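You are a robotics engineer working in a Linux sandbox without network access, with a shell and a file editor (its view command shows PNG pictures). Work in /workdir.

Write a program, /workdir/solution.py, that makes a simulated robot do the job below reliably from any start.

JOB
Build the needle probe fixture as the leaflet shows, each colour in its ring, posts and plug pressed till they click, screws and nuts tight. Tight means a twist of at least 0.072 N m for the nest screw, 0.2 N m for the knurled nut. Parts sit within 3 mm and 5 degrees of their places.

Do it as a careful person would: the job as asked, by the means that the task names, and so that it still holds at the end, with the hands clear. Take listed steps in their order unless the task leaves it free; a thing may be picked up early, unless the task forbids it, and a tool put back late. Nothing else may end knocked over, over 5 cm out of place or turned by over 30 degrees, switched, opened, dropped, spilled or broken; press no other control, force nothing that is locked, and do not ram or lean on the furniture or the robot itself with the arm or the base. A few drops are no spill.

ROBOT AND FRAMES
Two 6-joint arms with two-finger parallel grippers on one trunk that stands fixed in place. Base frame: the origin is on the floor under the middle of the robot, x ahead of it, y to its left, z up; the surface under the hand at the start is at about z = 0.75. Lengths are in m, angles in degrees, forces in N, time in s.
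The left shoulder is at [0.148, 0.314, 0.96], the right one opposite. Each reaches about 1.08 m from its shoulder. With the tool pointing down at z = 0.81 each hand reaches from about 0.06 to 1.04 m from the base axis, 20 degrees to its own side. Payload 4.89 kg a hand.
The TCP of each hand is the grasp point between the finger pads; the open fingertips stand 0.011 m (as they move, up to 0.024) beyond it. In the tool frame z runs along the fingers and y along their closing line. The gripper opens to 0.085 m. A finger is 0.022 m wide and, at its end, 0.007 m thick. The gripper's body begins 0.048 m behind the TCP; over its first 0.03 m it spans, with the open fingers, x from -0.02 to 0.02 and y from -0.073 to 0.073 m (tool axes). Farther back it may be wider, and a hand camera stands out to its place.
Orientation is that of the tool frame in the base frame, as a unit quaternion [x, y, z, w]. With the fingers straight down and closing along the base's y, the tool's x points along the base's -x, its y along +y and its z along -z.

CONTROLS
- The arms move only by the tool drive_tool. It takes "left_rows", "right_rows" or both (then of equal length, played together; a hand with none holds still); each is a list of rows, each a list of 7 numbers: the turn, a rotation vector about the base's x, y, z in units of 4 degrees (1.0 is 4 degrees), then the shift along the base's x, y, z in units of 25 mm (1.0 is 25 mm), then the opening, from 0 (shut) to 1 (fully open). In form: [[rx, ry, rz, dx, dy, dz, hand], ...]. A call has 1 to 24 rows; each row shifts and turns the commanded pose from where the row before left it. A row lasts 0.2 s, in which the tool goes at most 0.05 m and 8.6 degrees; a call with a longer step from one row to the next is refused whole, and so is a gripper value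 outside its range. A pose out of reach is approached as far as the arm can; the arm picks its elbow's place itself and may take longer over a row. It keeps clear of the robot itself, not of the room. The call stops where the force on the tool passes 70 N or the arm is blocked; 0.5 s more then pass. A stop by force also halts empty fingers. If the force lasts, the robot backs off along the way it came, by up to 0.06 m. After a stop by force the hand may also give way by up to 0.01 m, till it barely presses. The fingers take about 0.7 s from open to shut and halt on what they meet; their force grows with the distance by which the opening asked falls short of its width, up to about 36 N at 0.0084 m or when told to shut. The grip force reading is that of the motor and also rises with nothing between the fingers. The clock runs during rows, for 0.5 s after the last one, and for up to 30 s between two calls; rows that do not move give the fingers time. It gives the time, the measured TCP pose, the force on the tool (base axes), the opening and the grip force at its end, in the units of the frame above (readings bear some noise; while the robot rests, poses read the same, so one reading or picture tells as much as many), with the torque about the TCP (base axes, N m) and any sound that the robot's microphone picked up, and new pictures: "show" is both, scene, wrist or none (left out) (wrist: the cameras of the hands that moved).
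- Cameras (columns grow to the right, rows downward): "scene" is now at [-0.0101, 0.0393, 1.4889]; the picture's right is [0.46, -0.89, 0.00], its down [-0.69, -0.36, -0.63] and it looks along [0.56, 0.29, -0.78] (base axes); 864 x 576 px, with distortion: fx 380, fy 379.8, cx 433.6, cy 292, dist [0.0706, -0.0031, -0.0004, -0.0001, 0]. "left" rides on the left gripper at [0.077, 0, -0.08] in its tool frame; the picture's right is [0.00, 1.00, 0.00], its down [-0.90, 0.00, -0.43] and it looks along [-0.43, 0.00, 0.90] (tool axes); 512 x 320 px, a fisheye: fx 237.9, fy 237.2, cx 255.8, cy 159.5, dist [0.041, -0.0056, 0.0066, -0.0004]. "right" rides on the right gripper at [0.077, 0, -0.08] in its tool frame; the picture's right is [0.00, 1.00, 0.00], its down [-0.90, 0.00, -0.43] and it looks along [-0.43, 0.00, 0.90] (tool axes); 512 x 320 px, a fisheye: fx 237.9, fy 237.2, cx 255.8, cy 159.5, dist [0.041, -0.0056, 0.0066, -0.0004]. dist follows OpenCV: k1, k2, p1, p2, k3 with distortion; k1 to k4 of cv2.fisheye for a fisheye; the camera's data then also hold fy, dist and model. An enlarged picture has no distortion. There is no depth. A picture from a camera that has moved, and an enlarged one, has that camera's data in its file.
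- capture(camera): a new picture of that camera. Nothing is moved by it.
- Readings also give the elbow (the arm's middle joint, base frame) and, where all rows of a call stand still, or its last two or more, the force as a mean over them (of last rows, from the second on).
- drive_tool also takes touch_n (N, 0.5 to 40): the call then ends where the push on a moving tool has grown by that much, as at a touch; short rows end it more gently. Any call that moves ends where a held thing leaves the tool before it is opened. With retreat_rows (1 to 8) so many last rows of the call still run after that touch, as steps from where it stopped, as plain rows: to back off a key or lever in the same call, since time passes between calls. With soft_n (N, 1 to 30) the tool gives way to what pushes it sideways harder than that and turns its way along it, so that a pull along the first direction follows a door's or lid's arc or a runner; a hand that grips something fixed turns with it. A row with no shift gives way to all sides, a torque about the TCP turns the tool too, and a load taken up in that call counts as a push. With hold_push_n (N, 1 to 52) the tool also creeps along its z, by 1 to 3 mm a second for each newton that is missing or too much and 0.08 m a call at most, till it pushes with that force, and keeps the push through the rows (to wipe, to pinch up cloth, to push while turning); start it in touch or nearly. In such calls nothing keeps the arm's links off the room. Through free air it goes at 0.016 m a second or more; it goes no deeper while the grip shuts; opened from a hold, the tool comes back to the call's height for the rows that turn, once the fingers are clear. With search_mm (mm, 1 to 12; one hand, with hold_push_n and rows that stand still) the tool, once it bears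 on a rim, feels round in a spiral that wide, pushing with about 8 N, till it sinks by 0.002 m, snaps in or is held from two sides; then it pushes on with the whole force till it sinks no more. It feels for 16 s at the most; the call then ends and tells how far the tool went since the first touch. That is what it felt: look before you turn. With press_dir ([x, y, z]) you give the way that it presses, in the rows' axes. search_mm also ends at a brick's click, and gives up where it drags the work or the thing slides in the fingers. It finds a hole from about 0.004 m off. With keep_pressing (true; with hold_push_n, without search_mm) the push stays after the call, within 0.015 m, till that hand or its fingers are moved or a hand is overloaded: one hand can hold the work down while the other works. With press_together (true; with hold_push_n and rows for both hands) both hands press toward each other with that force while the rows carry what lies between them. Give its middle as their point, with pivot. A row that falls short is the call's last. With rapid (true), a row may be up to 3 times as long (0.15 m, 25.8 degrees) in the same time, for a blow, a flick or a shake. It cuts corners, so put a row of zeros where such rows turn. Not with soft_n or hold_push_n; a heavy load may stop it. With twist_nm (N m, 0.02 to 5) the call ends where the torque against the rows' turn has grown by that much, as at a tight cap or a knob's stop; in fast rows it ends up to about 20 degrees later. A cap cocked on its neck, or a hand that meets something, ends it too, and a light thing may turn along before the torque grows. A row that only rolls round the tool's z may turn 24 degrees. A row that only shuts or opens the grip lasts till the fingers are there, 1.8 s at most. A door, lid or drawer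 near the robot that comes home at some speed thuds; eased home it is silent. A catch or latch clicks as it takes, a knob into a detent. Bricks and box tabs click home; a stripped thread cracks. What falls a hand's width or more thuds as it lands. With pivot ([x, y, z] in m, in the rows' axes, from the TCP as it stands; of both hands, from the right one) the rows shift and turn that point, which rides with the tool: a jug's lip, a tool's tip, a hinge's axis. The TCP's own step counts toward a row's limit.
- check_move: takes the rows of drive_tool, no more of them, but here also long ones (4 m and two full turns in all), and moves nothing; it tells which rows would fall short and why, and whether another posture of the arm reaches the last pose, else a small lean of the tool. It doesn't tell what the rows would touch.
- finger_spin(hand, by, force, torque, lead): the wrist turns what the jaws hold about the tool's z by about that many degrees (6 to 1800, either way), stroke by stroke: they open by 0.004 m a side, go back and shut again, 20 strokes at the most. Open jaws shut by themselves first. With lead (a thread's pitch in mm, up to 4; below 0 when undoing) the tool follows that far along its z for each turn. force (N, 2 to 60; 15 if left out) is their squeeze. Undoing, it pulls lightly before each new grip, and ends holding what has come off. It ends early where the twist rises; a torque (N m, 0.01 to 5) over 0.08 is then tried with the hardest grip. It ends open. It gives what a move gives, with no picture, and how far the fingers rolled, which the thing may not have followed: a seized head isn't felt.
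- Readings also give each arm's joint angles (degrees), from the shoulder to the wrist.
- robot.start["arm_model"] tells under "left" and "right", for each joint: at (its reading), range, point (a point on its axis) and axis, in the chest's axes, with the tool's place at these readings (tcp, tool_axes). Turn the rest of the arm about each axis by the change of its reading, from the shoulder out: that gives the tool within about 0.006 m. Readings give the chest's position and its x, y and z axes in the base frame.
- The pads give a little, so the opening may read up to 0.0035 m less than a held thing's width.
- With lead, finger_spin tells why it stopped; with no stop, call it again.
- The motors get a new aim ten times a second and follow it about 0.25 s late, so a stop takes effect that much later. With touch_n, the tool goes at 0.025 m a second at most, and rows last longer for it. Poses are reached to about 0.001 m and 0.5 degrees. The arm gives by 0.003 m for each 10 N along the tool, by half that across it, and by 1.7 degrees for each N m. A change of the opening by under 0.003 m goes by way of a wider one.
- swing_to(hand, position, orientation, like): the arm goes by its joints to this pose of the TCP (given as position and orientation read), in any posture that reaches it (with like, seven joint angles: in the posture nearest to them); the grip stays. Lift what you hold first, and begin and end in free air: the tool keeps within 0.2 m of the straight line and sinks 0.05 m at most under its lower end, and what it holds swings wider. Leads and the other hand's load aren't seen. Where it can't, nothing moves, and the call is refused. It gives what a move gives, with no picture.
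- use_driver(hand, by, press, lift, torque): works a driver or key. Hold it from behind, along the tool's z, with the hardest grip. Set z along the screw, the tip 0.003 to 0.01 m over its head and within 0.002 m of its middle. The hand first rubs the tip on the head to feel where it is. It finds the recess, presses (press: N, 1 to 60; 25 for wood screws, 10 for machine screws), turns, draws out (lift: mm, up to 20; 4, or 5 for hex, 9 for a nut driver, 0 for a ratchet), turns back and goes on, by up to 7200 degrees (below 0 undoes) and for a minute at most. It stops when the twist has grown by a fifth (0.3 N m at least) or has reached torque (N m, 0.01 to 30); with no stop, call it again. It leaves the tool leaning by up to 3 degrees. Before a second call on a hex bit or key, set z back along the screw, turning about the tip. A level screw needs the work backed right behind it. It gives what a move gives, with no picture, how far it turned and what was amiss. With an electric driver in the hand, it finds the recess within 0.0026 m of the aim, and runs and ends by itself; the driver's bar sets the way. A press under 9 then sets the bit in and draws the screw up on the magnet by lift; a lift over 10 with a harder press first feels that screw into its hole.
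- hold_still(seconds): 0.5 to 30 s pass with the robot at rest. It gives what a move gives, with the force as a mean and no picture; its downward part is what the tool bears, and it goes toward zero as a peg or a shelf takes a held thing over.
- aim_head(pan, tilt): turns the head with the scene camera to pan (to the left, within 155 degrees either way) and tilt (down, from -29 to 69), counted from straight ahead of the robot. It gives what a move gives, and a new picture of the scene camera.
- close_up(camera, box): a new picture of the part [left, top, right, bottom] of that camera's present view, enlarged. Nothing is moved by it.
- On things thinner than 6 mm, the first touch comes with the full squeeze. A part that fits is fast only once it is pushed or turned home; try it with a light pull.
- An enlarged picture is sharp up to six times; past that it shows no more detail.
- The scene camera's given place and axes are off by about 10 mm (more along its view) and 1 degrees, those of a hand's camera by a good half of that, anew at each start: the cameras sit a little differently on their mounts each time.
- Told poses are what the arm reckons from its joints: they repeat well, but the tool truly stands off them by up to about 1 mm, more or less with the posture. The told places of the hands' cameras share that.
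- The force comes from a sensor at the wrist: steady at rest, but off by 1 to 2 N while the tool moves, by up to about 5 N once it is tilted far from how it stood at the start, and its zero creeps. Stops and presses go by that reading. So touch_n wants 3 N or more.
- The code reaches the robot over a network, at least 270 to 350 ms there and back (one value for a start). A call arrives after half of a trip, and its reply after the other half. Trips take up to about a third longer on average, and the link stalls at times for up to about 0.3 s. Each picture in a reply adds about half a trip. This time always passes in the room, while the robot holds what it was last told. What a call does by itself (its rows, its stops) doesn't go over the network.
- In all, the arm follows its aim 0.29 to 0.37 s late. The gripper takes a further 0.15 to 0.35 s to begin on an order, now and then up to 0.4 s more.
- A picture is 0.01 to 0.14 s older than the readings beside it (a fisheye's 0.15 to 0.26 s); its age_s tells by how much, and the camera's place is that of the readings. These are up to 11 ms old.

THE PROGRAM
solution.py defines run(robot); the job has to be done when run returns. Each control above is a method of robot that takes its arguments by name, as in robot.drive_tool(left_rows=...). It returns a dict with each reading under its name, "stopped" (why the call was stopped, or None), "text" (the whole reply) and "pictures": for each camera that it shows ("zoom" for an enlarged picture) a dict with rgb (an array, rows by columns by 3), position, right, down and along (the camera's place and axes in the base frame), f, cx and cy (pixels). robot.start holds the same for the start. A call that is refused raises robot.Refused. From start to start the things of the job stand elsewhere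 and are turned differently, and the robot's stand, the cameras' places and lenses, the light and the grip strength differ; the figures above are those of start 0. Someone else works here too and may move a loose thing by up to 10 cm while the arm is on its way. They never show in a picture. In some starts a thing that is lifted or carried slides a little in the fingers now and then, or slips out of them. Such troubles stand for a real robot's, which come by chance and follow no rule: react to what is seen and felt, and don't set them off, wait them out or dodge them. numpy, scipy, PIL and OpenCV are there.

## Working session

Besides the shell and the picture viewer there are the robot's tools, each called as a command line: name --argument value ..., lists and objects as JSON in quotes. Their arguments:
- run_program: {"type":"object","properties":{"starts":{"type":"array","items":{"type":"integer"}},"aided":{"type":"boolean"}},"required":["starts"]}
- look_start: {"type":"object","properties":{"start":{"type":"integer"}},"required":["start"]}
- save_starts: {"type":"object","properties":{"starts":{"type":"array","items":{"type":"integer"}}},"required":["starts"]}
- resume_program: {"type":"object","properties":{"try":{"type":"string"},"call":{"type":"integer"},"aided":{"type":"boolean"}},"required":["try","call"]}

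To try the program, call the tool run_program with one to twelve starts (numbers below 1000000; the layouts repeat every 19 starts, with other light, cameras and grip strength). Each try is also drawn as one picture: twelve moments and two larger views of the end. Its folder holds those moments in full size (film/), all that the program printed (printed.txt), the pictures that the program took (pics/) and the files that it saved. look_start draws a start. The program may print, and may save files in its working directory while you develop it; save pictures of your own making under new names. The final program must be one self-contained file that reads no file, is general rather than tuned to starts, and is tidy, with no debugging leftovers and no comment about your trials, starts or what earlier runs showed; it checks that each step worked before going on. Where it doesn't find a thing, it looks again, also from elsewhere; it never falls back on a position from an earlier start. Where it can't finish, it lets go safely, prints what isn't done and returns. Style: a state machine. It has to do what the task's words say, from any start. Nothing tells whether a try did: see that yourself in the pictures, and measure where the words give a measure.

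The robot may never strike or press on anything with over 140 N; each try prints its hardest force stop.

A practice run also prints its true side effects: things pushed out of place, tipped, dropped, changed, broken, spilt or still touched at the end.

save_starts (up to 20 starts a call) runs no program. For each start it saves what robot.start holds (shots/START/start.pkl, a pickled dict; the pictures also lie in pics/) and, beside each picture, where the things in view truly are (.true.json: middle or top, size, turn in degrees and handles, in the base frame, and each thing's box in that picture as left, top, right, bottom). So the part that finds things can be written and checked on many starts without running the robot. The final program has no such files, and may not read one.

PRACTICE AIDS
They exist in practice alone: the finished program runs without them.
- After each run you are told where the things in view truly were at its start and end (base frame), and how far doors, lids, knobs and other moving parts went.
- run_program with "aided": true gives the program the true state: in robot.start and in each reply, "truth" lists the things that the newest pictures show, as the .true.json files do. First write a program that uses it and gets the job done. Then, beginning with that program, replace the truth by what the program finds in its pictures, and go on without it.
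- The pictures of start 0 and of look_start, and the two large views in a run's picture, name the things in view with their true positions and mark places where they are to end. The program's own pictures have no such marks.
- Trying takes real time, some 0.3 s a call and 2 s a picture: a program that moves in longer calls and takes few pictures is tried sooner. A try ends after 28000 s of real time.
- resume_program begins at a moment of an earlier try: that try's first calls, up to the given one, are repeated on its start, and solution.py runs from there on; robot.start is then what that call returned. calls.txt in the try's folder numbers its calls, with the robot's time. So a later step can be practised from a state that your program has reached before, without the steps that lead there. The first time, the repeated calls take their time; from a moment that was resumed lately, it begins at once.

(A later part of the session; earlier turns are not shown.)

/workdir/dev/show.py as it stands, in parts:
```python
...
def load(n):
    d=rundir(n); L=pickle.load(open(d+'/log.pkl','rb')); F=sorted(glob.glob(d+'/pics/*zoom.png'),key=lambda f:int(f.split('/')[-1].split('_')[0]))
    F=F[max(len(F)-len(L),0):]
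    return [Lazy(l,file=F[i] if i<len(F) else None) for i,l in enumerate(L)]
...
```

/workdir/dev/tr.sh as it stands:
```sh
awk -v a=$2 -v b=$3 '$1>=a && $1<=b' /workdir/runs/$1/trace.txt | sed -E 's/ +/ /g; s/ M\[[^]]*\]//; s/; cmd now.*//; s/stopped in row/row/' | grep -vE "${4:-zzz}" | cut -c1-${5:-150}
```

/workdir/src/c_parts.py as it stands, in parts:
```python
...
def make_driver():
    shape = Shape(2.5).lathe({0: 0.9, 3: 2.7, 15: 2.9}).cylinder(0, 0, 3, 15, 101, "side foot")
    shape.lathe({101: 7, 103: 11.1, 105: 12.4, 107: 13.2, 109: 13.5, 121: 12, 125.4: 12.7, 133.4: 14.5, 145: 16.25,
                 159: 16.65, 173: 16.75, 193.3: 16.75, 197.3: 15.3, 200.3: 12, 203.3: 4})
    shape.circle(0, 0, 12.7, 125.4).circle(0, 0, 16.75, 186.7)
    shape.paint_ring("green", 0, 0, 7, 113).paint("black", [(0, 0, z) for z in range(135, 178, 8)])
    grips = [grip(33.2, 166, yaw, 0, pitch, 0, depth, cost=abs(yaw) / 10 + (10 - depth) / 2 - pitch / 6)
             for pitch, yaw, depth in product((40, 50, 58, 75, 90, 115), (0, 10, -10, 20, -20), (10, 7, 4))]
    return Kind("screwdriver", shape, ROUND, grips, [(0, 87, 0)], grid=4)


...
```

```bash
cd /workdir/runs; for s in 225 9 306; do echo == $s; sed -E 's/ +/ /g; s/screwdriver/drv/; s/the twist has grown/TWIST/' 031_start$s/notes.txt | cut -c1-150 | tail -n +3; done
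```

```text
== 225
245 in hand drv 0.68 [-2.4 0.5 5.4 -0.1 -1.4 0.2] [138.4 0.5 109.6] [ -1.9 0.1 167. ]
258 in hand drv 0.67 [ 0.9 1.3 -0.3 -0.2 0.1 0.3] [139.2 1.8 109.3] [ -1.5 -0.1 167.6]
270 stand True 1.71 33.70
270 in hand drv 0.62 [ 0. 0.5 -0.6 -0. 1.5 0.1] [140.7 2.3 109.6] [ -5.5 -0.4 168.9]
287 stand True 0.57 31.80
287 in hand drv 0.61 [-1.1 -0.8 -0.9 0.4 -2.8 -0. ] [ 1.9 1.2 182. ] [ 2.5 -0.7 166. ]
354 drive 836.00 [-1.4 -1.5 8.4] -118.41 [-0.4 0.4 0. ] -11.30 -129.70 31.80
355 [([0.68, 0.406, 0.768], 56.0)]
411 drive TWIST 638.00 [-1.3 -0.6 1.4] 128.56 [ 1.2 0.6 -0. ] -11.60 118.00 31.80
412 [([0.68, 0.406, 0.767], 124.0)]
431 drive TWIST 2.00 [ 0.2 -1.7 1.5] -67.41 [-1. 0.2 0. ] -11.40 -78.90 31.80
433 [([0.68, 0.406, 0.767], 111.0)]
452 drive TWIST 2.00 [ 0.6 -2. 1.5] -78.30 [-1.1 0.3 0. ] -11.90 -89.90 31.80
454 [([0.68, 0.406, 0.767], 102.0)]
474 drive TWIST 2.00 [ 0.6 -1.8 1.4] -88.06 [-0.9 0.6 0. ] -11.50 -99.40 31.80
475 [([0.68, 0.406, 0.767], 92.0)]
492 drive TWIST 2.00 [1.2 0.5 1.5] -8.15 [-0.4 -1. 0. ] -11.50 -19.80 31.80
494 [([0.68, 0.406, 0.767], 81.0)]
507 drive TWIST 2.00 [ 1.7 -0.4 1.2] -19.45 [-0.5 -0.5 0. ] -11.60 -30.90 31.80
509 [([0.68, 0.406, 0.767], 73.0)]
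520 stand True 0.34 31.80
520 in hand drv 0.63 [ 0.6 -0.6 0.1 0.2 0.5 -0. ] [ 2.6 0.6 182.4] [ 1.6 -0.7 166.4]
540 drive TWIST 2.00 [ 1.5 -0. 0.8] -26.13 [-0.6 -0.7 0. ] -11.20 -37.60 32.60
541 [([0.68, 0.406, 0.767], 66.0)]
556 drive TWIST 2.00 [ 2.4 -0.2 0.4] -36.98 [-1. -0.5 0. ] -11.10 -48.70 32.90
558 [([0.68, 0.406, 0.767], 59.0)]
569 stand True -0.57 32.90
569 in hand drv 0.61 [ 1.5 -1.1 -0. 0.4 0.6 -0. ] [ 4.1 -0.5 181.8] [ 1.2 -0.8 165.8]
583 stand True -0.13 32.90
583 in hand drv 0.61 [-0. 0.1 0. 0.1 0.6 -0. ] [ 1.7 -0.7 181.8] [ 1. -0.7 165.8]
655 drive the bit has found no recess 372.00 [-2.8 0.9 5.8] 90.81 [ 1.3 0.3 -0. ] -0.50 90.70 32.90
656 [([0.68, 0.406, 0.767], 59.0), ([0.68, 0.294, 0.769], 125.0)]
669 stand True -0.02 32.60
669 in hand drv 0.61 [ 3.5 1.8 -0.2 -0.7 1.2 -0. ] [ 5.2 1.1 181.6] [ 1.1 -0.4 165.7]
683 stand True 0.51 32.60
683 in hand drv 0.61 [ 0.1 0.6 -0.1 -0. 0.5 -0. ] [ 2.4 0.6 181.8] [ 1.5 -0.8 165.8]
746 drive 796.00 [-2.3 -2. 6.4] -126.87 [-0.6 0.6 0. ] -1.00 -127.80 32.60
747 [([0.68, 0.406, 0.767], 60.0), ([0.68, 0.294, 0.767], 49.0)]
780 drive TWIST 138.00 [ 1.3 -0.1 0.6] 33.35 [ 0.8 -1.4 0. ] -1.20 33.00 31.80
782 [([0.68, 0.406, 0.767], 60.0), ([0.68, 0.294, 0.767], -150.0)]
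799 drive TWIST 2.00 [ 0.5 -1.9 0.5] -72.43 [-0.8 -0.4 0. ] -1.30 -73.30 31.80
800 [([0.68, 0.406, 0.767], 60.0), ([0.68, 0.294, 0.767], -162.0)]
800 put back drv
812 stand True -0.48 31.80
812 in hand drv 0.59 [ 0.3 0.6 0. -0.2 0.2 0. ] [ 2.7 1.2 181.3] [ 1.2 -0.7 165.3]
830 stand True -0.03 31.80
830 in hand drv 0.66 [-12.1 0.2 17.3 -0.1 -5.7 0.2] [125.6 0.1 121.5] [ -5.4 -0.6 163.9]
844 stand True 0.85 31.80
844 in hand drv 0.66 [-1.2 -0.2 0.7 -0. -0.4 0. ] [136.7 -0.2 106.1] [ -7. -0.6 163.6]
863 down [ 0.7 -2.3 1.8 0.9 0.8 -0.4] [-0.7 0.6 -4.6 -0.1 -0.1 -0.2]
868 driver 0.61 [ 0.5 2.3 0. -0. 0. -1.3]
== 9
239 in hand drv 0.78 [ 0.5 -0.7 -0.1 0.1 0.2 -0.2] [141.2 -0.7 104.2] [ -0.5 0.2 166.5]
249 in hand drv 0.80 [ 0.4 -0.2 -0.4 0. -0. -0. ] [141.6 -1. 103.7] [ 0.1 0.3 166.6]
261 stand True 1.35 34.00
261 in hand drv 0.62 [-1. 0.2 1.1 -0. 0.3 0. ] [141.7 -0.8 105.5] [ -2.2 0.6 167.6]
277 stand True 0.69 34.00
277 in hand drv 0.67 [24.1 0. -1.3 0. 6.9 0. ] [ 25.1 -0.1 179.9] [ 2.7 -0.3 165.8]
291 stand True 0.84 34.00
291 in hand drv 0.57 [-1.1 -0.2 -0. 0.1 -0.3 0. ] [ 1.2 -0.8 181.8] [ 3.1 -0.3 165.8]
357 drive 473.00 [-0.9 0.4 7.9] -123.64 [-0.5 0.2 0. ] -5.20 -134.20 34.00
359 [([0.73, 0.406, 0.769], 69.0)]
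419 drive TWIST 838.00 [-0.1 1.1 0.8] -116.66 [-0.3 0.1 0. ] -5.50 -127.20 34.00
420 [([0.73, 0.406, 0.767], -99.0)]
437 drive TWIST 3.00 [-0.6 -0.4 0.7] -39.62 [-0.2 0.2 0. ] -5.20 -49.90 34.00
439 [([0.73, 0.406, 0.767], -113.0)]
450 stand True -0.38 34.00
450 in hand drv 0.58 [-0.5 1.8 0. -0.6 -0.1 0. ] [ 0.7 1. 181.5] [ 2.9 -0.5 165.4]
517 drive 818.00 [-0.1 -1.4 6.6] -127.90 [-0.3 0.5 0. ] 4.30 -128.60 34.00
518 [([0.73, 0.294, 0.768], -25.0)]
573 drive TWIST 569.00 [1.5 0.6 0.7] 35.28 [ 0.3 -0.3 0. ] 4.80 34.80 34.00
575 [([0.73, 0.294, 0.767], 48.0)]
592 drive TWIST 50.00 [ 1.6 -1.9 0.8] -68.24 [-0.9 -0.7 0. ] 4.60 -69.30 34.00
593 [([0.73, 0.294, 0.767], 39.0)]
593 put back drv
605 stand True -0.43 34.00
605 in hand drv 0.59 [ 2.2 0.3 0.1 -0.1 0.7 0. ] [ 2.9 1.3 181.1] [ 3. -0.6 165.1]
622 stand True 4.03 34.00
622 in hand drv 0.48 [-12.7 -0.4 17.9 -0.2 -6.8 0.3] [129.5 2.2 124.1] [ -0.1 0.3 168.7]
635 stand True -0.70 34.00
635 in hand drv 0.69 [-0.5 1.2 0.4 -0.2 0.4 0.4] [138.5 3.4 106.8] [ -2.6 0.8 165.6]
654 down [ 0.2 -1.1 -1.1 -0.8 -0.2 1.1] [ 0.9 -0.7 -2.5 -0.3 0.1 -0.1]
659 driver 0.74 [ 1. 1.6 0. -0. -0. -0.4]
== 306
235 in hand drv 0.72 [-0.9 1.7 2.8 -0.5 -0.2 0.6] [126.2 1.7 122.7] [ 0. 0.3 165.3]
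246 in hand drv 0.67 [ 0.7 -0.1 0. 0.1 0.3 -0.1] [127. 1.6 122.8] [ -0.3 0.1 165.9]
258 stand True 1.74 33.50
258 in hand drv 0.67 [-1.1 0.6 1.2 -0.1 0.5 0.1] [127.2 2.2 125.1] [ -3.4 -0.2 167.6]
274 stand True 0.36 31.90
274 in hand drv 0.66 [20.6 -2.2 -0.7 0.5 4.8 0. ] [ 20.8 0.5 178.7] [ 3.4 -0.6 164. ]
287 stand True 0.64 31.90
287 in hand drv 0.62 [ 1.5 -0.4 0.1 0.1 0.4 -0. ] [ 3.5 -0.1 179.8] [ 4.1 -0.2 163.7]
300 stand True -0.00 31.90
300 in hand drv 0.61 [ 0.9 0.2 0.2 0. 0.6 -0. ] [ 3.2 0.1 179.7] [ 4.2 -0.5 163.7]
313 stand True -0.12 31.90
313 in hand drv 0.61 [ 0.5 0.1 0.2 0.2 0.2 -0. ] [ 3.5 0.5 179.6] [ 4.2 -0.5 163.6]
316 put back drv
326 stand True -0.12 31.90
326 in hand drv 0.59 [ 0.9 0.2 0.2 0.2 0.6 -0. ] [ 3. 0. 179.8] [ 3.9 -0.4 163.7]
342 stand True 0.08 31.90
342 in hand drv 0.67 [-2.7 0.9 3.3 -0.1 1.6 0.1] [124.8 0.6 122.9] [ -5.2 -0.5 164.2]
360 down [-0.2 -2. 2. 1.4 -0.3 0.1] [-0.3 -1.2 -6. 0.2 0.1 0.1]
365 driver 0.62 [ 1.5 1.5 0. 0. -0. -1.1]
387 in hand drv 0.71 [-0.4 2.2 1.7 -0.7 -0.3 0.7] [126.8 2.2 121.6] [ 1.3 0.5 165. ]
398 in hand drv 0.68 [ 0.6 -0.6 0.7 0.1 0. -0.2] [127.4 1.5 122.3] [ 1.1 0.5 165.9]
410 stand True 2.11 33.50
410 in hand drv 0.69 [-0.7 0.9 0.1 -0. 0.6 0. ] [128.3 2.5 123.8] [ -1.3 -0.3 167.6]
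426 stand True 0.84 31.90
426 in hand drv 0.67 [22.1 -2.4 -1. 0.8 5.7 0. ] [ 23.6 -0.3 178.2] [ 4.5 -0.5 163.9]
439 stand True 0.78 31.90
439 in hand drv 0.62 [ 0.2 0.5 0.2 -0.2 0.1 0. ] [ 2.2 0.4 179.8] [ 5.1 -0.5 163.7]
508 drive 868.00 [-3.2 -2.7 6.9] -121.43 [-1.2 1. 0. ] -9.40 -131.30 31.90
510 [([0.78, 0.406, 0.768], -37.0)]
553 drive TWIST 537.00 [-0.1 -3.3 0.4] -64.84 [-1.5 -0.4 0. ] -9.60 -74.80 31.90
555 [([0.78, 0.406, 0.767], 110.0)]
599 drive TWIST 3.00 [-0.3 -2.3 0.3] -78.55 [-1.5 -0.7 0. ] -9.30 -88.60 31.90
600 [([0.78, 0.406, 0.767], 99.0)]
612 stand True -0.64 31.90
612 in hand drv 0.63 [ 1.4 0.9 0.3 -0.3 0.4 0. ] [ 3.6 1.2 179.4] [ 5.5 -0.4 163.4]
625 stand True -0.43 31.90
625 in hand drv 0.61 [-0.1 0.6 0.4 -0.1 0.4 0. ] [ 2.1 1.1 179.5] [ 5.1 -0.4 163.4]
693 drive 719.00 [-2. -1.5 6.9] -123.95 [-0.7 0.8 0. ] -0.80 -124.70 31.90
694 [([0.78, 0.406, 0.767], 99.0), ([0.78, 0.294, 0.769], -39.0)]
754 drive TWIST 724.00 [1.4 0.4 0.1] 30.60 [ 0.4 -1.4 0. ] -0.40 30.20 31.90
755 [([0.78, 0.406, 0.767], 99.0), ([0.78, 0.294, 0.767], -62.0)]
774 drive TWIST 3.00 [ 0.4 -2.3 -0.1] -72.75 [-0.8 0.1 0. ] -0.30 -73.40 31.90
776 [([0.78, 0.406, 0.767], 99.0), ([0.78, 0.294, 0.767], -74.0)]
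776 put back drv
788 stand True -1.21 31.90
788 in hand drv 0.61 [ 1.5 0.4 0.3 -0.1 0.4 0. ] [ 3.6 1.5 178.6] [ 5.3 -0.6 162.5]
804 stand True -0.38 31.90
804 in hand drv 0.66 [ 4.2 -0.6 -5.8 0.3 5.9 -0.3] [131.3 0.8 113.1] [ -5. -0.5 163.3]
817 stand True 0.02 31.90
817 in hand drv 0.67 [-3.7 -0.5 5.1 0.1 -2.5 -0.1] [123.4 0.2 123.6] [ -3.9 -0.4 163.6]
836 down [ 0.2 -0.8 0.6 0.4 0.6 -0. ] [-0.2 0.3 -5.4 0. 0.3 0. ]
841 driver 0.62 [ 1. 2.6 0. -0. -0. -1.3]
```

```bash
cd /workdir/runs; for s in 107; do echo == $s; sed -E 's/ +/ /g; s/screwdriver/drv/; s/the twist has grown/TWIST/' 031_start$s/notes.txt | cut -c1-130 | tail -n +3; done; grep -h -o "heard: [a-z ,]*" 031_*/trace.txt | sort | uniq -c; cd ../dev; python3 - <<'EOF'
from env import *
for s in (225,107,9,306):
    L=load(f'31_{s}'); seen={}
    for l in L:
        for t in l['truth'] or ():
            if 'screw' in t['name'] and abs(t['centre'][2]-.77)<.0005 and abs(abs(t['centre'][1]-.35)-.056)<.003: seen.setdefault(t['centre'][1],t['yaw'])
    print(s,seen)
EOF
```

```text
== 107
168 seat screw 8.44
242 in hand drv 0.75 [-3.8 1.3 5.3 -0.5 -1.1 0.4] [102.9 1.3 145.8] [ -1.5 0.5 165.6]
253 in hand drv 0.69 [ 1.6 0.9 0.1 -0. 0.3 0. ] [104.4 2.2 145.8] [ -1.1 -0.3 166.6]
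265 stand True 1.03 33.50
265 in hand drv 0.66 [-0.4 -0.1 0.4 -0. 0.2 0. ] [104.7 2.1 147. ] [ -2.2 -0.2 167.7]
280 stand True -0.22 32.00
280 in hand drv 0.62 [ 6. -1.7 -0.1 0.7 1. -0. ] [ 7.5 0.8 181.8] [ 1.1 -0.6 166. ]
294 stand True 0.33 32.00
294 in hand drv 0.63 [ 6. 0.7 -0.1 -0.3 2.2 0. ] [ 7.2 1.3 181.9] [ 0.9 -0.9 166.1]
307 stand True 0.31 32.00
307 in hand drv 0.60 [ 6.2 0.3 -0.1 -0.2 2.1 0. ] [ 6.7 1. 181.8] [ 0.8 -0.8 166. ]
320 stand True 0.23 32.00
320 in hand drv 0.59 [ 3. 0.7 -0. -0.3 1. 0. ] [ 4.7 0.9 182. ] [ 0.9 -0.5 166. ]
324 put back drv
333 stand True 0.06 32.00
333 in hand drv 0.59 [ 0.4 -0.2 0. -0.1 0.4 0. ] [ 3.4 1. 182. ] [ 1. -0.7 166. ]
349 stand True -0.11 32.00
349 in hand drv 0.63 [-18.6 -1.4 14.1 0.3 -7.6 -0.3] [ 87.3 0.4 154.8] [ -1.5 -0.8 164. ]
363 stand True 1.28 32.00
363 in hand drv 0.69 [ 0.1 0. 0. 0. 0.7 -0. ] [106.5 0.7 142.9] [ -4.8 -0.4 165.6]
381 down [ 0.5 1.2 2.7 1.7 -0. 0.3] [ 0.7 0.1 -4.4 0. 0.1 0.2]
386 driver 0.55 [ 1.3 3.3 0. -0. 0. -1.1]
408 GRASP drv Dropped() [805.7 316. 877.1]
456 found drv 1 [771.7 249.9 764.6] 87.01
492 in hand drv 0.66 [-6. 4.1 11.7 -0.8 -4.2 1.2] [134.8 4.1 118.9] [ -3.3 -0.5 169.6]
504 in hand drv 0.65 [-0.6 -1.6 3.1 0.5 -0.3 -0.7] [134.2 2.5 122. ] [ -5. -1.6 170.9]
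515 stand True 1.62 32.00
515 in hand drv 0.69 [-0.4 -0.6 0.7 0. 1.1 -0. ] [135.2 1.9 123.6] [ -9.2 -1.8 172.6]
531 stand True 0.35 32.00
531 in hand drv 0.66 [21.6 1.3 -1.5 -0.2 6.1 0. ] [ 25. 2.7 187.7] [ -4.4 -1.4 173.5]
544 stand True 0.32 32.00
544 in hand drv 0.57 [ 0.3 0.3 0.1 0.1 0.1 -0. ] [ 3.6 1.9 190. ] [ -3.9 -1.2 174. ]
557 stand True 0.06 32.00
557 in hand drv 0.58 [ 0.5 0.3 -0. 0. 0.4 -0. ] [ 3.5 2.1 190. ] [ -3.6 -1.3 174. ]
570 stand True -0.16 32.00
570 in hand drv 0.60 [ 0.3 -0.1 -0. -0.2 0.3 0. ] [ 3.3 2.1 189.9] [ -3.4 -1.4 173.9]
574 put back drv
583 stand True -0.20 32.00
583 in hand drv 0.59 [-0.1 0.4 -0.1 -0.1 0.2 0. ] [ 2.2 2.2 189.6] [ -3.4 -1.3 173.6]
600 stand True 0.09 32.00
600 in hand drv 0.61 [-12.7 -1.2 17.9 0.1 -7. -0.1] [126.7 0.8 126.5] [ -5.7 -1.6 168.1]
614 stand True 1.40 32.00
614 in hand drv 0.62 [-1.2 -0. 2.7 0. -0.3 -0.1] [139.2 0.6 112.2] [ -9.6 -2.1 169. ]
634 down [ 0.8 2.4 0.8 0.2 0.8 -0.4] [-2.1 1. -5.2 -0.4 0.5 -0.3]
639 driver 0.59 [-2.3 4.3 0. -0. 0. -1.1]
660 in hand drv 0.69 [-0.6 -1.7 3.5 0.4 -0.2 -0.4] [126.5 -1.7 129.5] [ -4.8 -0.9 169.9]
673 in hand drv 0.67 [ 0.8 0.7 0.3 -0. 0.2 0.1] [127.4 -1. 129.7] [ -4.9 -1.4 170.7]
685 stand True 1.67 32.00
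685 in hand drv 0.66 [-0. 0.2 0.2 -0.1 1.2 0.1] [128.6 -0.8 131. ] [ -8.5 -1.9 172.3]
702 stand True 0.46 32.00
702 in hand drv 0.65 [20.7 0.9 -1.5 -0.3 5.9 0. ] [ 24.7 1. 188. ] [ -4.7 -1.4 173.7]
716 stand True 0.36 32.00
716 in hand drv 0.60 [ 0.2 0.1 -0.2 -0.1 -0.1 0. ] [ 2.8 1.3 190.3] [ -3.7 -1.3 174.2]
785 drive 636.00 [-0.8 -1. 7.9] -118.82 [-0.9 0.7 0. ] -16.20 -130.40 32.00
786 [([0.68, 0.406, 0.769], -34.0)]
838 drive 717.00 [-1.8 -2. 6.1] -114.24 [-1.4 1. 0. ] -16.00 -125.90 32.00
840 [([0.68, 0.406, 0.767], -21.0)]
855 drive TWIST 18.00 [ 2.1 -2.2 0.5] -37.09 [-1.5 -0.9 0. ] -16.30 -49.00 32.00
857 [([0.68, 0.406, 0.767], -37.0)]
878 drive TWIST 3.00 [3. 1. 0.5] 41.33 [ 0.4 -1.1 0. ] -16.10 30.10 32.00
880 [([0.68, 0.406, 0.767], -50.0)]
891 stand True -0.12 32.00
891 in hand drv 0.56 [ 2.7 1.3 -0.3 -0.4 1. 0. ] [ 5.5 2.6 189.8] [ -4. -1.5 173.9]
904 stand True 0.14 32.00
904 in hand drv 0.60 [ 0.9 0.1 -0.2 -0. 0.3 0. ] [ 3.2 2.6 189.5] [ -3.9 -1.4 173.5]
917 stand True 0.21 32.00
917 in hand drv 0.61 [ 0.1 -0.3 0.1 -0.1 0.4 0. ] [ 2.8 2.1 190. ] [ -3.6 -1.1 174. ]
993 drive 716.00 [-1.6 -2. 12.6] -136.93 [-0.5 0.9 0. ] -5.60 -137.80 32.00
994 [([0.68, 0.406, 0.767], -50.0), ([0.68, 0.294, 0.769], -142.0)]
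1052 drive 434.00 [-1.8 -2.1 10.7] -134.82 [-0.7 1.3 0. ] -5.80 -135.80 32.00
1054 [([0.68, 0.406, 0.767], -50.0), ([0.68, 0.294, 0.768], 130.0)]
1121 drive the bit has found no recess 0.00 [-2.3 2.1 5.2] -3.67 [-0.5 -1.6 0. ] -5.30 -4.80 32.00
1123 [([0.68, 0.406, 0.767], -50.0), ([0.68, 0.294, 0.767], 2.0)]
1132 stand True 8.55 32.00
1132 in hand drv 0.63 [ 6.3 0.3 -0.3 -0.1 2. 0. ] [ 9.5 2.4 198.2] [ -3.6 -0.9 182.4]
1146 stand True -0.25 32.00
1146 in hand drv 0.56 [ 0.2 0.8 -0.1 -0. 0.5 0. ] [ 2.4 3. 198.2] [ -3.5 -1.3 182.2]
1196 drive the bit has found no recess 0.00 [-2.1 2. 4.2] 63.76 [ 0.9 -0.8 0. ] -5.40 63.30 32.00
1197 [([0.68, 0.406, 0.767], -50.0), ([0.68, 0.294, 0.767], -119.0)]
1209 stand True 0.33 32.00
1209 in hand drv 0.61 [ 2.6 0.4 -0.3 -0.1 1. 0. ] [ 5. 3.4 198.2] [ -4.1 -1.5 182.3]
1222 stand True 0.27 32.00
1222 in hand drv 0.60 [ 0.6 0.6 0.1 0.1 -0.3 -0. ] [ 1.7 3.6 198.4] [ -4. -1.3 182.4]
1243 drive TWIST 3.00 [ 1.4 -0.6 0.9] -48.31 [-0.4 -0.7 0. ] -5.50 -49.00 32.00
1244 [([0.68, 0.406, 0.767], -50.0), ([0.68, 0.294, 0.767], -137.0)]
1260 drive TWIST 3.00 [ 1.7 -2. 0.9] -57.64 [-1. -0.2 0. ] -5.50 -58.80 32.00
1261 [([0.68, 0.406, 0.767], -50.0), ([0.68, 0.294, 0.767], -149.0)]
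1261 put back drv
1273 stand True -0.09 32.00
1273 in hand drv 0.63 [ 1.9 -0.4 0. 0.1 0.6 -0. ] [ 3.6 3.2 198.4] [ -4. -1.4 182.4]
1290 stand True -0.35 32.00
1290 in hand drv 0.59 [-7.7 -0.3 9.6 0. -1.4 -0. ] [126.4 2.7 142.6] [-12.6 -2.3 178.5]
1303 stand True 0.08 32.00
1303 in hand drv 0.65 [-5.7 -0.1 7.1 0.1 -3.6 -0.1] [128.5 2.9 141.2] [-10.2 -2.4 179.2]
1317 stand True 0.80 32.00
1317 in hand drv 0.62 [-5.7 -1. 7.1 0. -2.8 -0. ] [129.2 2.1 140.9] [-10.3 -2.1 179.4]
1330 stand True 0.10 32.00
1330 in hand drv 0.67 [ 0.2 0.5 0.4 0. -0.1 -0.1] [135.1 2.5 134.7] [-10.5 -2.2 179.6]
1350 down [-0.7 11.5 3.5 1.9 0.2 0.3] [-0.6 0.7 -4.4 -0.3 -0.1 0. ]
1355 driver 0.57 [ 0.2 4.1 0. -0. 0. -0.3]
1379 in hand drv 0.54 [ 0.5 -1. 7.2 -0.2 -1.5 -0.5] [151. -1. -43.7] [ -5.1 -1.5 162.3]
1394 seat drv -2.06
1400 driver 0.53 [ 0.2 -3.7 0. -0. 0. -0.4]
225 {0.406: 157.0, 0.294: -117.0}
107 {0.406: -11.0, 0.294: -115.0}
9 {0.406: -72.0, 0.294: 77.0}
306 {0.406: 142.0, 0.294: -33.0}
```

```bash
cd /workdir/dev; sh tr.sh 031_start107 253 320 "pic|held" 110; echo; sh tr.sh 031_start107 386 412 "pic|held" 170; grep -h " plan " ../runs/031_start107/trace.txt | tail -12 | sed -E 's/ +/ /g' | cut -c1-110;  sh tr.sh 031_start9 258 292 "pic|held" 110
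```

```text
253 . [ 668. 350.4 1020.3] y0 l39 w33.5 g23.9 F[-1.2, -1.5, -1.7] 
253 in hand screwdriver 0.69 [ 1.6 0.9 0.1 -0. 0.3 0. ] [104.4 2.2 145.8] [ -1.1 -0.3 166.6]
253 DRIVE_SCREW 3 screwdriver
259 . [ 667.9 350.6 1020.9] y0 l40 w33.5 g23.8 F[-1.7, -1.6, -1.5] 
265 . [667.9 350.8 951. ] y0 l40 w33.5 g24.0 F[-1.1, -1.3, -0.7] row 24 : TOUCH
265 stand True 1.03 33.50
265 in hand screwdriver 0.66 [-0.4 -0.1 0.4 -0. 0.2 0. ] [104.7 2.1 147. ] [ -2.2 -0.2 167.7]
271 . [677.8 350.7 953.1] y-0 l2 w32.0 g20.4 F[1.3, 0.3, 6.3] 
273 . [ 678.1 351. 1024.6] y-0 l1 w32.0 g20.7 F[-0.4, -0.1, -0.7] 
274 . [ 677.1 350.5 1024.1] y-0 l1 w32.0 g20.6 F[-0.1, -0.1, -0.8] 
280 . [676.9 350.5 952.9] y-0 l1 w32.0 g21.0 F[0.0, 0.0, 0.5] row 24 : TOUCH
280 stand True -0.22 32.00
280 in hand screwdriver 0.62 [ 6. -1.7 -0.1 0.7 1. -0. ] [ 7.5 0.8 181.8] [ 1.1 -0.6 166. ]
284 . [677.9 350. 952.6] y-0 l1 w32.0 g21.3 F[0.9, 0.3, 4.2] 
287 . [ 677. 350.5 1024. ] y-0 l2 w32.0 g20.3 F[-0.5, -0.4, -1.2] 
288 . [ 681.5 349.1 1024.6] y0 l0 w32.0 g20.1 F[0.0, 0.3, -1.0] 
294 . [681.4 349.5 953. ] y0 l0 w32.0 g20.7 F[-0.4, -0.1, 0.4] row 23 : TOUCH
294 stand True 0.33 32.00
294 in hand screwdriver 0.63 [ 6. 0.7 -0.1 -0.3 2.2 0. ] [ 7.2 1.3 181.9] [ 0.9 -0.9 166.1]
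297 . [681.9 349.3 952.5] y0 l2 w32.0 g20.7 F[0.9, -0.1, 3.4] 
300 . [ 681.2 349.2 1024.1] y0 l3 w32.0 g20.6 F[-0.3, -0.1, -0.6] 
301 . [ 680.9 349.3 1023.6] y-0 l0 w32.0 g20.4 F[-0.5, -0.3, -0.5] 
307 . [681. 349.3 952.9] y-0 l0 w32.0 g20.7 F[0.0, -0.5, 0.5] row 23 : TOUCH
307 stand True 0.31 32.00
307 in hand screwdriver 0.60 [ 6.2 0.3 -0.1 -0.2 2.1 0. ] [ 6.7 1. 181.8] [ 0.8 -0.8 166. ]
310 . [681.5 349.4 952.7] y-0 l2 w32.0 g20.6 F[1.6, -0.6, 4.8] 
313 . [ 681.2 349.5 1024.4] y-0 l2 w32.0 g20.4 F[-0.4, 0.3, -0.5] 
314 . [ 680.1 350.3 1024. ] y-0 l0 w32.0 g20.3 F[0.1, 0.0, -0.8] 
320 . [680.8 350.6 953. ] y-0 l0 w32.0 g20.8 F[-0.6, 0.2, 0.8] row 24 : TOUCH
320 stand True 0.23 32.00
320 in hand screwdriver 0.59 [ 3. 0.7 -0. -0.3 1. 0. ] [ 4.7 0.9 182. ] [ 0.9 -0.5 166. ]

386 . [802.1 316. 866.7] y92 l46 w85.3 g0.2 F[-1.2, -2.3, -1.9] 
386 driver 0.55 [ 1.3 3.3 0. -0. 0. -1.1]
386 CHOOSE 3 screwdriver
386 APPROACH 3 screwdriver
386 plan 16.52 aside False tool [806.6 316.6 777.6] 90.51 [-37.7 -0.3 0. ] goal 0.20 [ 0.2 -50. 0. ]
391 . [806.7 316.8 867.9] y90 l38 w85.3 g0.1 F[-0.9, -1.8, -1.8] 
391 seen 0.55 [-0. -0.2 0. -0. 0. 0.1]
391 GRASP 3 screwdriver
395 . [806. 316. 868.4] y91 l38 w85.3 g0.1 F[-1.1, -1.9, -1.7] 
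397 . [806. 316.1 868.3] y91 l38 w47.2 g0.2 F[-1.4, -1.8, -1.2] 
402 . [806. 316.3 777.9] y91 l38 w47.2 g0.1 F[-1.3, -2.0, -1.1] 
404 . [806. 316.3 777.9] y91 l38 w33.1 g14.6 F[-1.3, -2.6, -1.1] 
405 . [806. 316.3 777.9] y91 l38 w33.1 g24.5 F[-1.2, -2.0, -1.0] 
408 GRASP screwdriver Dropped() [805.7 316. 877.1]
408 RECOVER 3 screwdriver
410 . [805.7 316. 877.1] y90 l38 w6.1 g0.1 F[-1.0, -2.3, -1.1] 
410 CHOOSE 3 screwdriver
410 SEARCH 3 screwdriver
72 plan 4.80 aside False tool [559.7 545.6 775.9] -68.18 [ 0.4 -0.5 0. ] goal -89.89 [ 0. -0. 0.]
138 plan 8.80 aside False tool [722.1 -19.1 786.6] 0.00 [ 0. -15. 0.] goal 89.98 [15. -0. 0.]
176 plan 8.94 aside False tool [810.4 103.7 786.6] 0.00 [ 0. -15. 0.] goal -89.87 [-15. -0. 0.]
214 plan 8.24 aside False tool [801.4 314.2 776. ] 91.68 [-47.7 -1.4 0. ] goal 0.05 [ 0. -40. 0.]
386 plan 16.52 aside False tool [806.6 316.6 777.6] 90.51 [-37.7 -0.3 0. ] goal 0.20 [ 0.2 -50. 0. ]
456 plan 18.55 aside False tool [763.2 311.7 783.9] 103.56 [-30.3 3.4 0. ] goal -4.80 [ -4.9 -57.8 0. ]
639 plan 25.58 aside False tool [762.1 317.3 780.3] 99.20 [-36.5 -5.9 0. ] goal -0.12 [ -0.1 -50. 0. ]
1355 plan 18.04 aside True tool [765.4 303. 784.3] 98.86 [27.7 4.3 -0. ] goal 91.59 [27.3 0.8 -0. ]
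261 . [715.8 348.5 947.6] y4 l58 w34.0 g27.7 F[-0.3, 0.3, 1.3] row 23 : TOUCH
261 stand True 1.35 34.00
261 in hand screwdriver 0.62 [-1. 0.2 1.1 -0. 0.3 0. ] [141.7 -0.8 105.5] [ -2.2 0.6 167.6]
268 . [730.1 349.7 952.1] y5 l1 w34.0 g27.9 F[1.8, -0.5, 6.2] 
270 . [ 729.5 349.7 1022.7] y5 l1 w34.0 g27.9 F[-0.3, -0.3, -1.3] 
271 . [ 727.6 350.4 1022. ] y5 l1 w34.0 g28.1 F[-0.2, -0.2, -0.9] 
277 . [728.1 350. 952.5] y5 l1 w34.0 g28.2 F[0.9, -0.3, 0.4] row 24 : TOUCH
277 stand True 0.69 34.00
277 in hand screwdriver 0.67 [24.1 0. -1.3 0. 6.9 0. ] [ 25.1 -0.1 179.9] [ 2.7 -0.3 165.8]
281 . [730.9 350.3 951.5] y5 l7 w34.0 g27.7 F[2.0, -0.2, 5.0] 
283 . [ 729.8 350.2 1022.8] y5 l8 w34.0 g28.5 F[0.2, 0.0, -1.3] 
284 . [ 733.2 350.7 1023.3] y5 l0 w34.0 g27.5 F[0.0, -0.3, -0.9] 
291 . [733. 350.5 953.1] y5 l0 w34.0 g28.2 F[-0.1, -0.4, 0.5] row 24 : TOUCH
291 stand True 0.84 34.00
291 in hand screwdriver 0.57 [-1.1 -0.2 -0. 0.1 -0.3 0. ] [ 1.2 -0.8 181.8] [ 3.1 -0.3 165.8]
291 base 0.80 [ 0.8 0. 0. 0. 0. -0.2]
```

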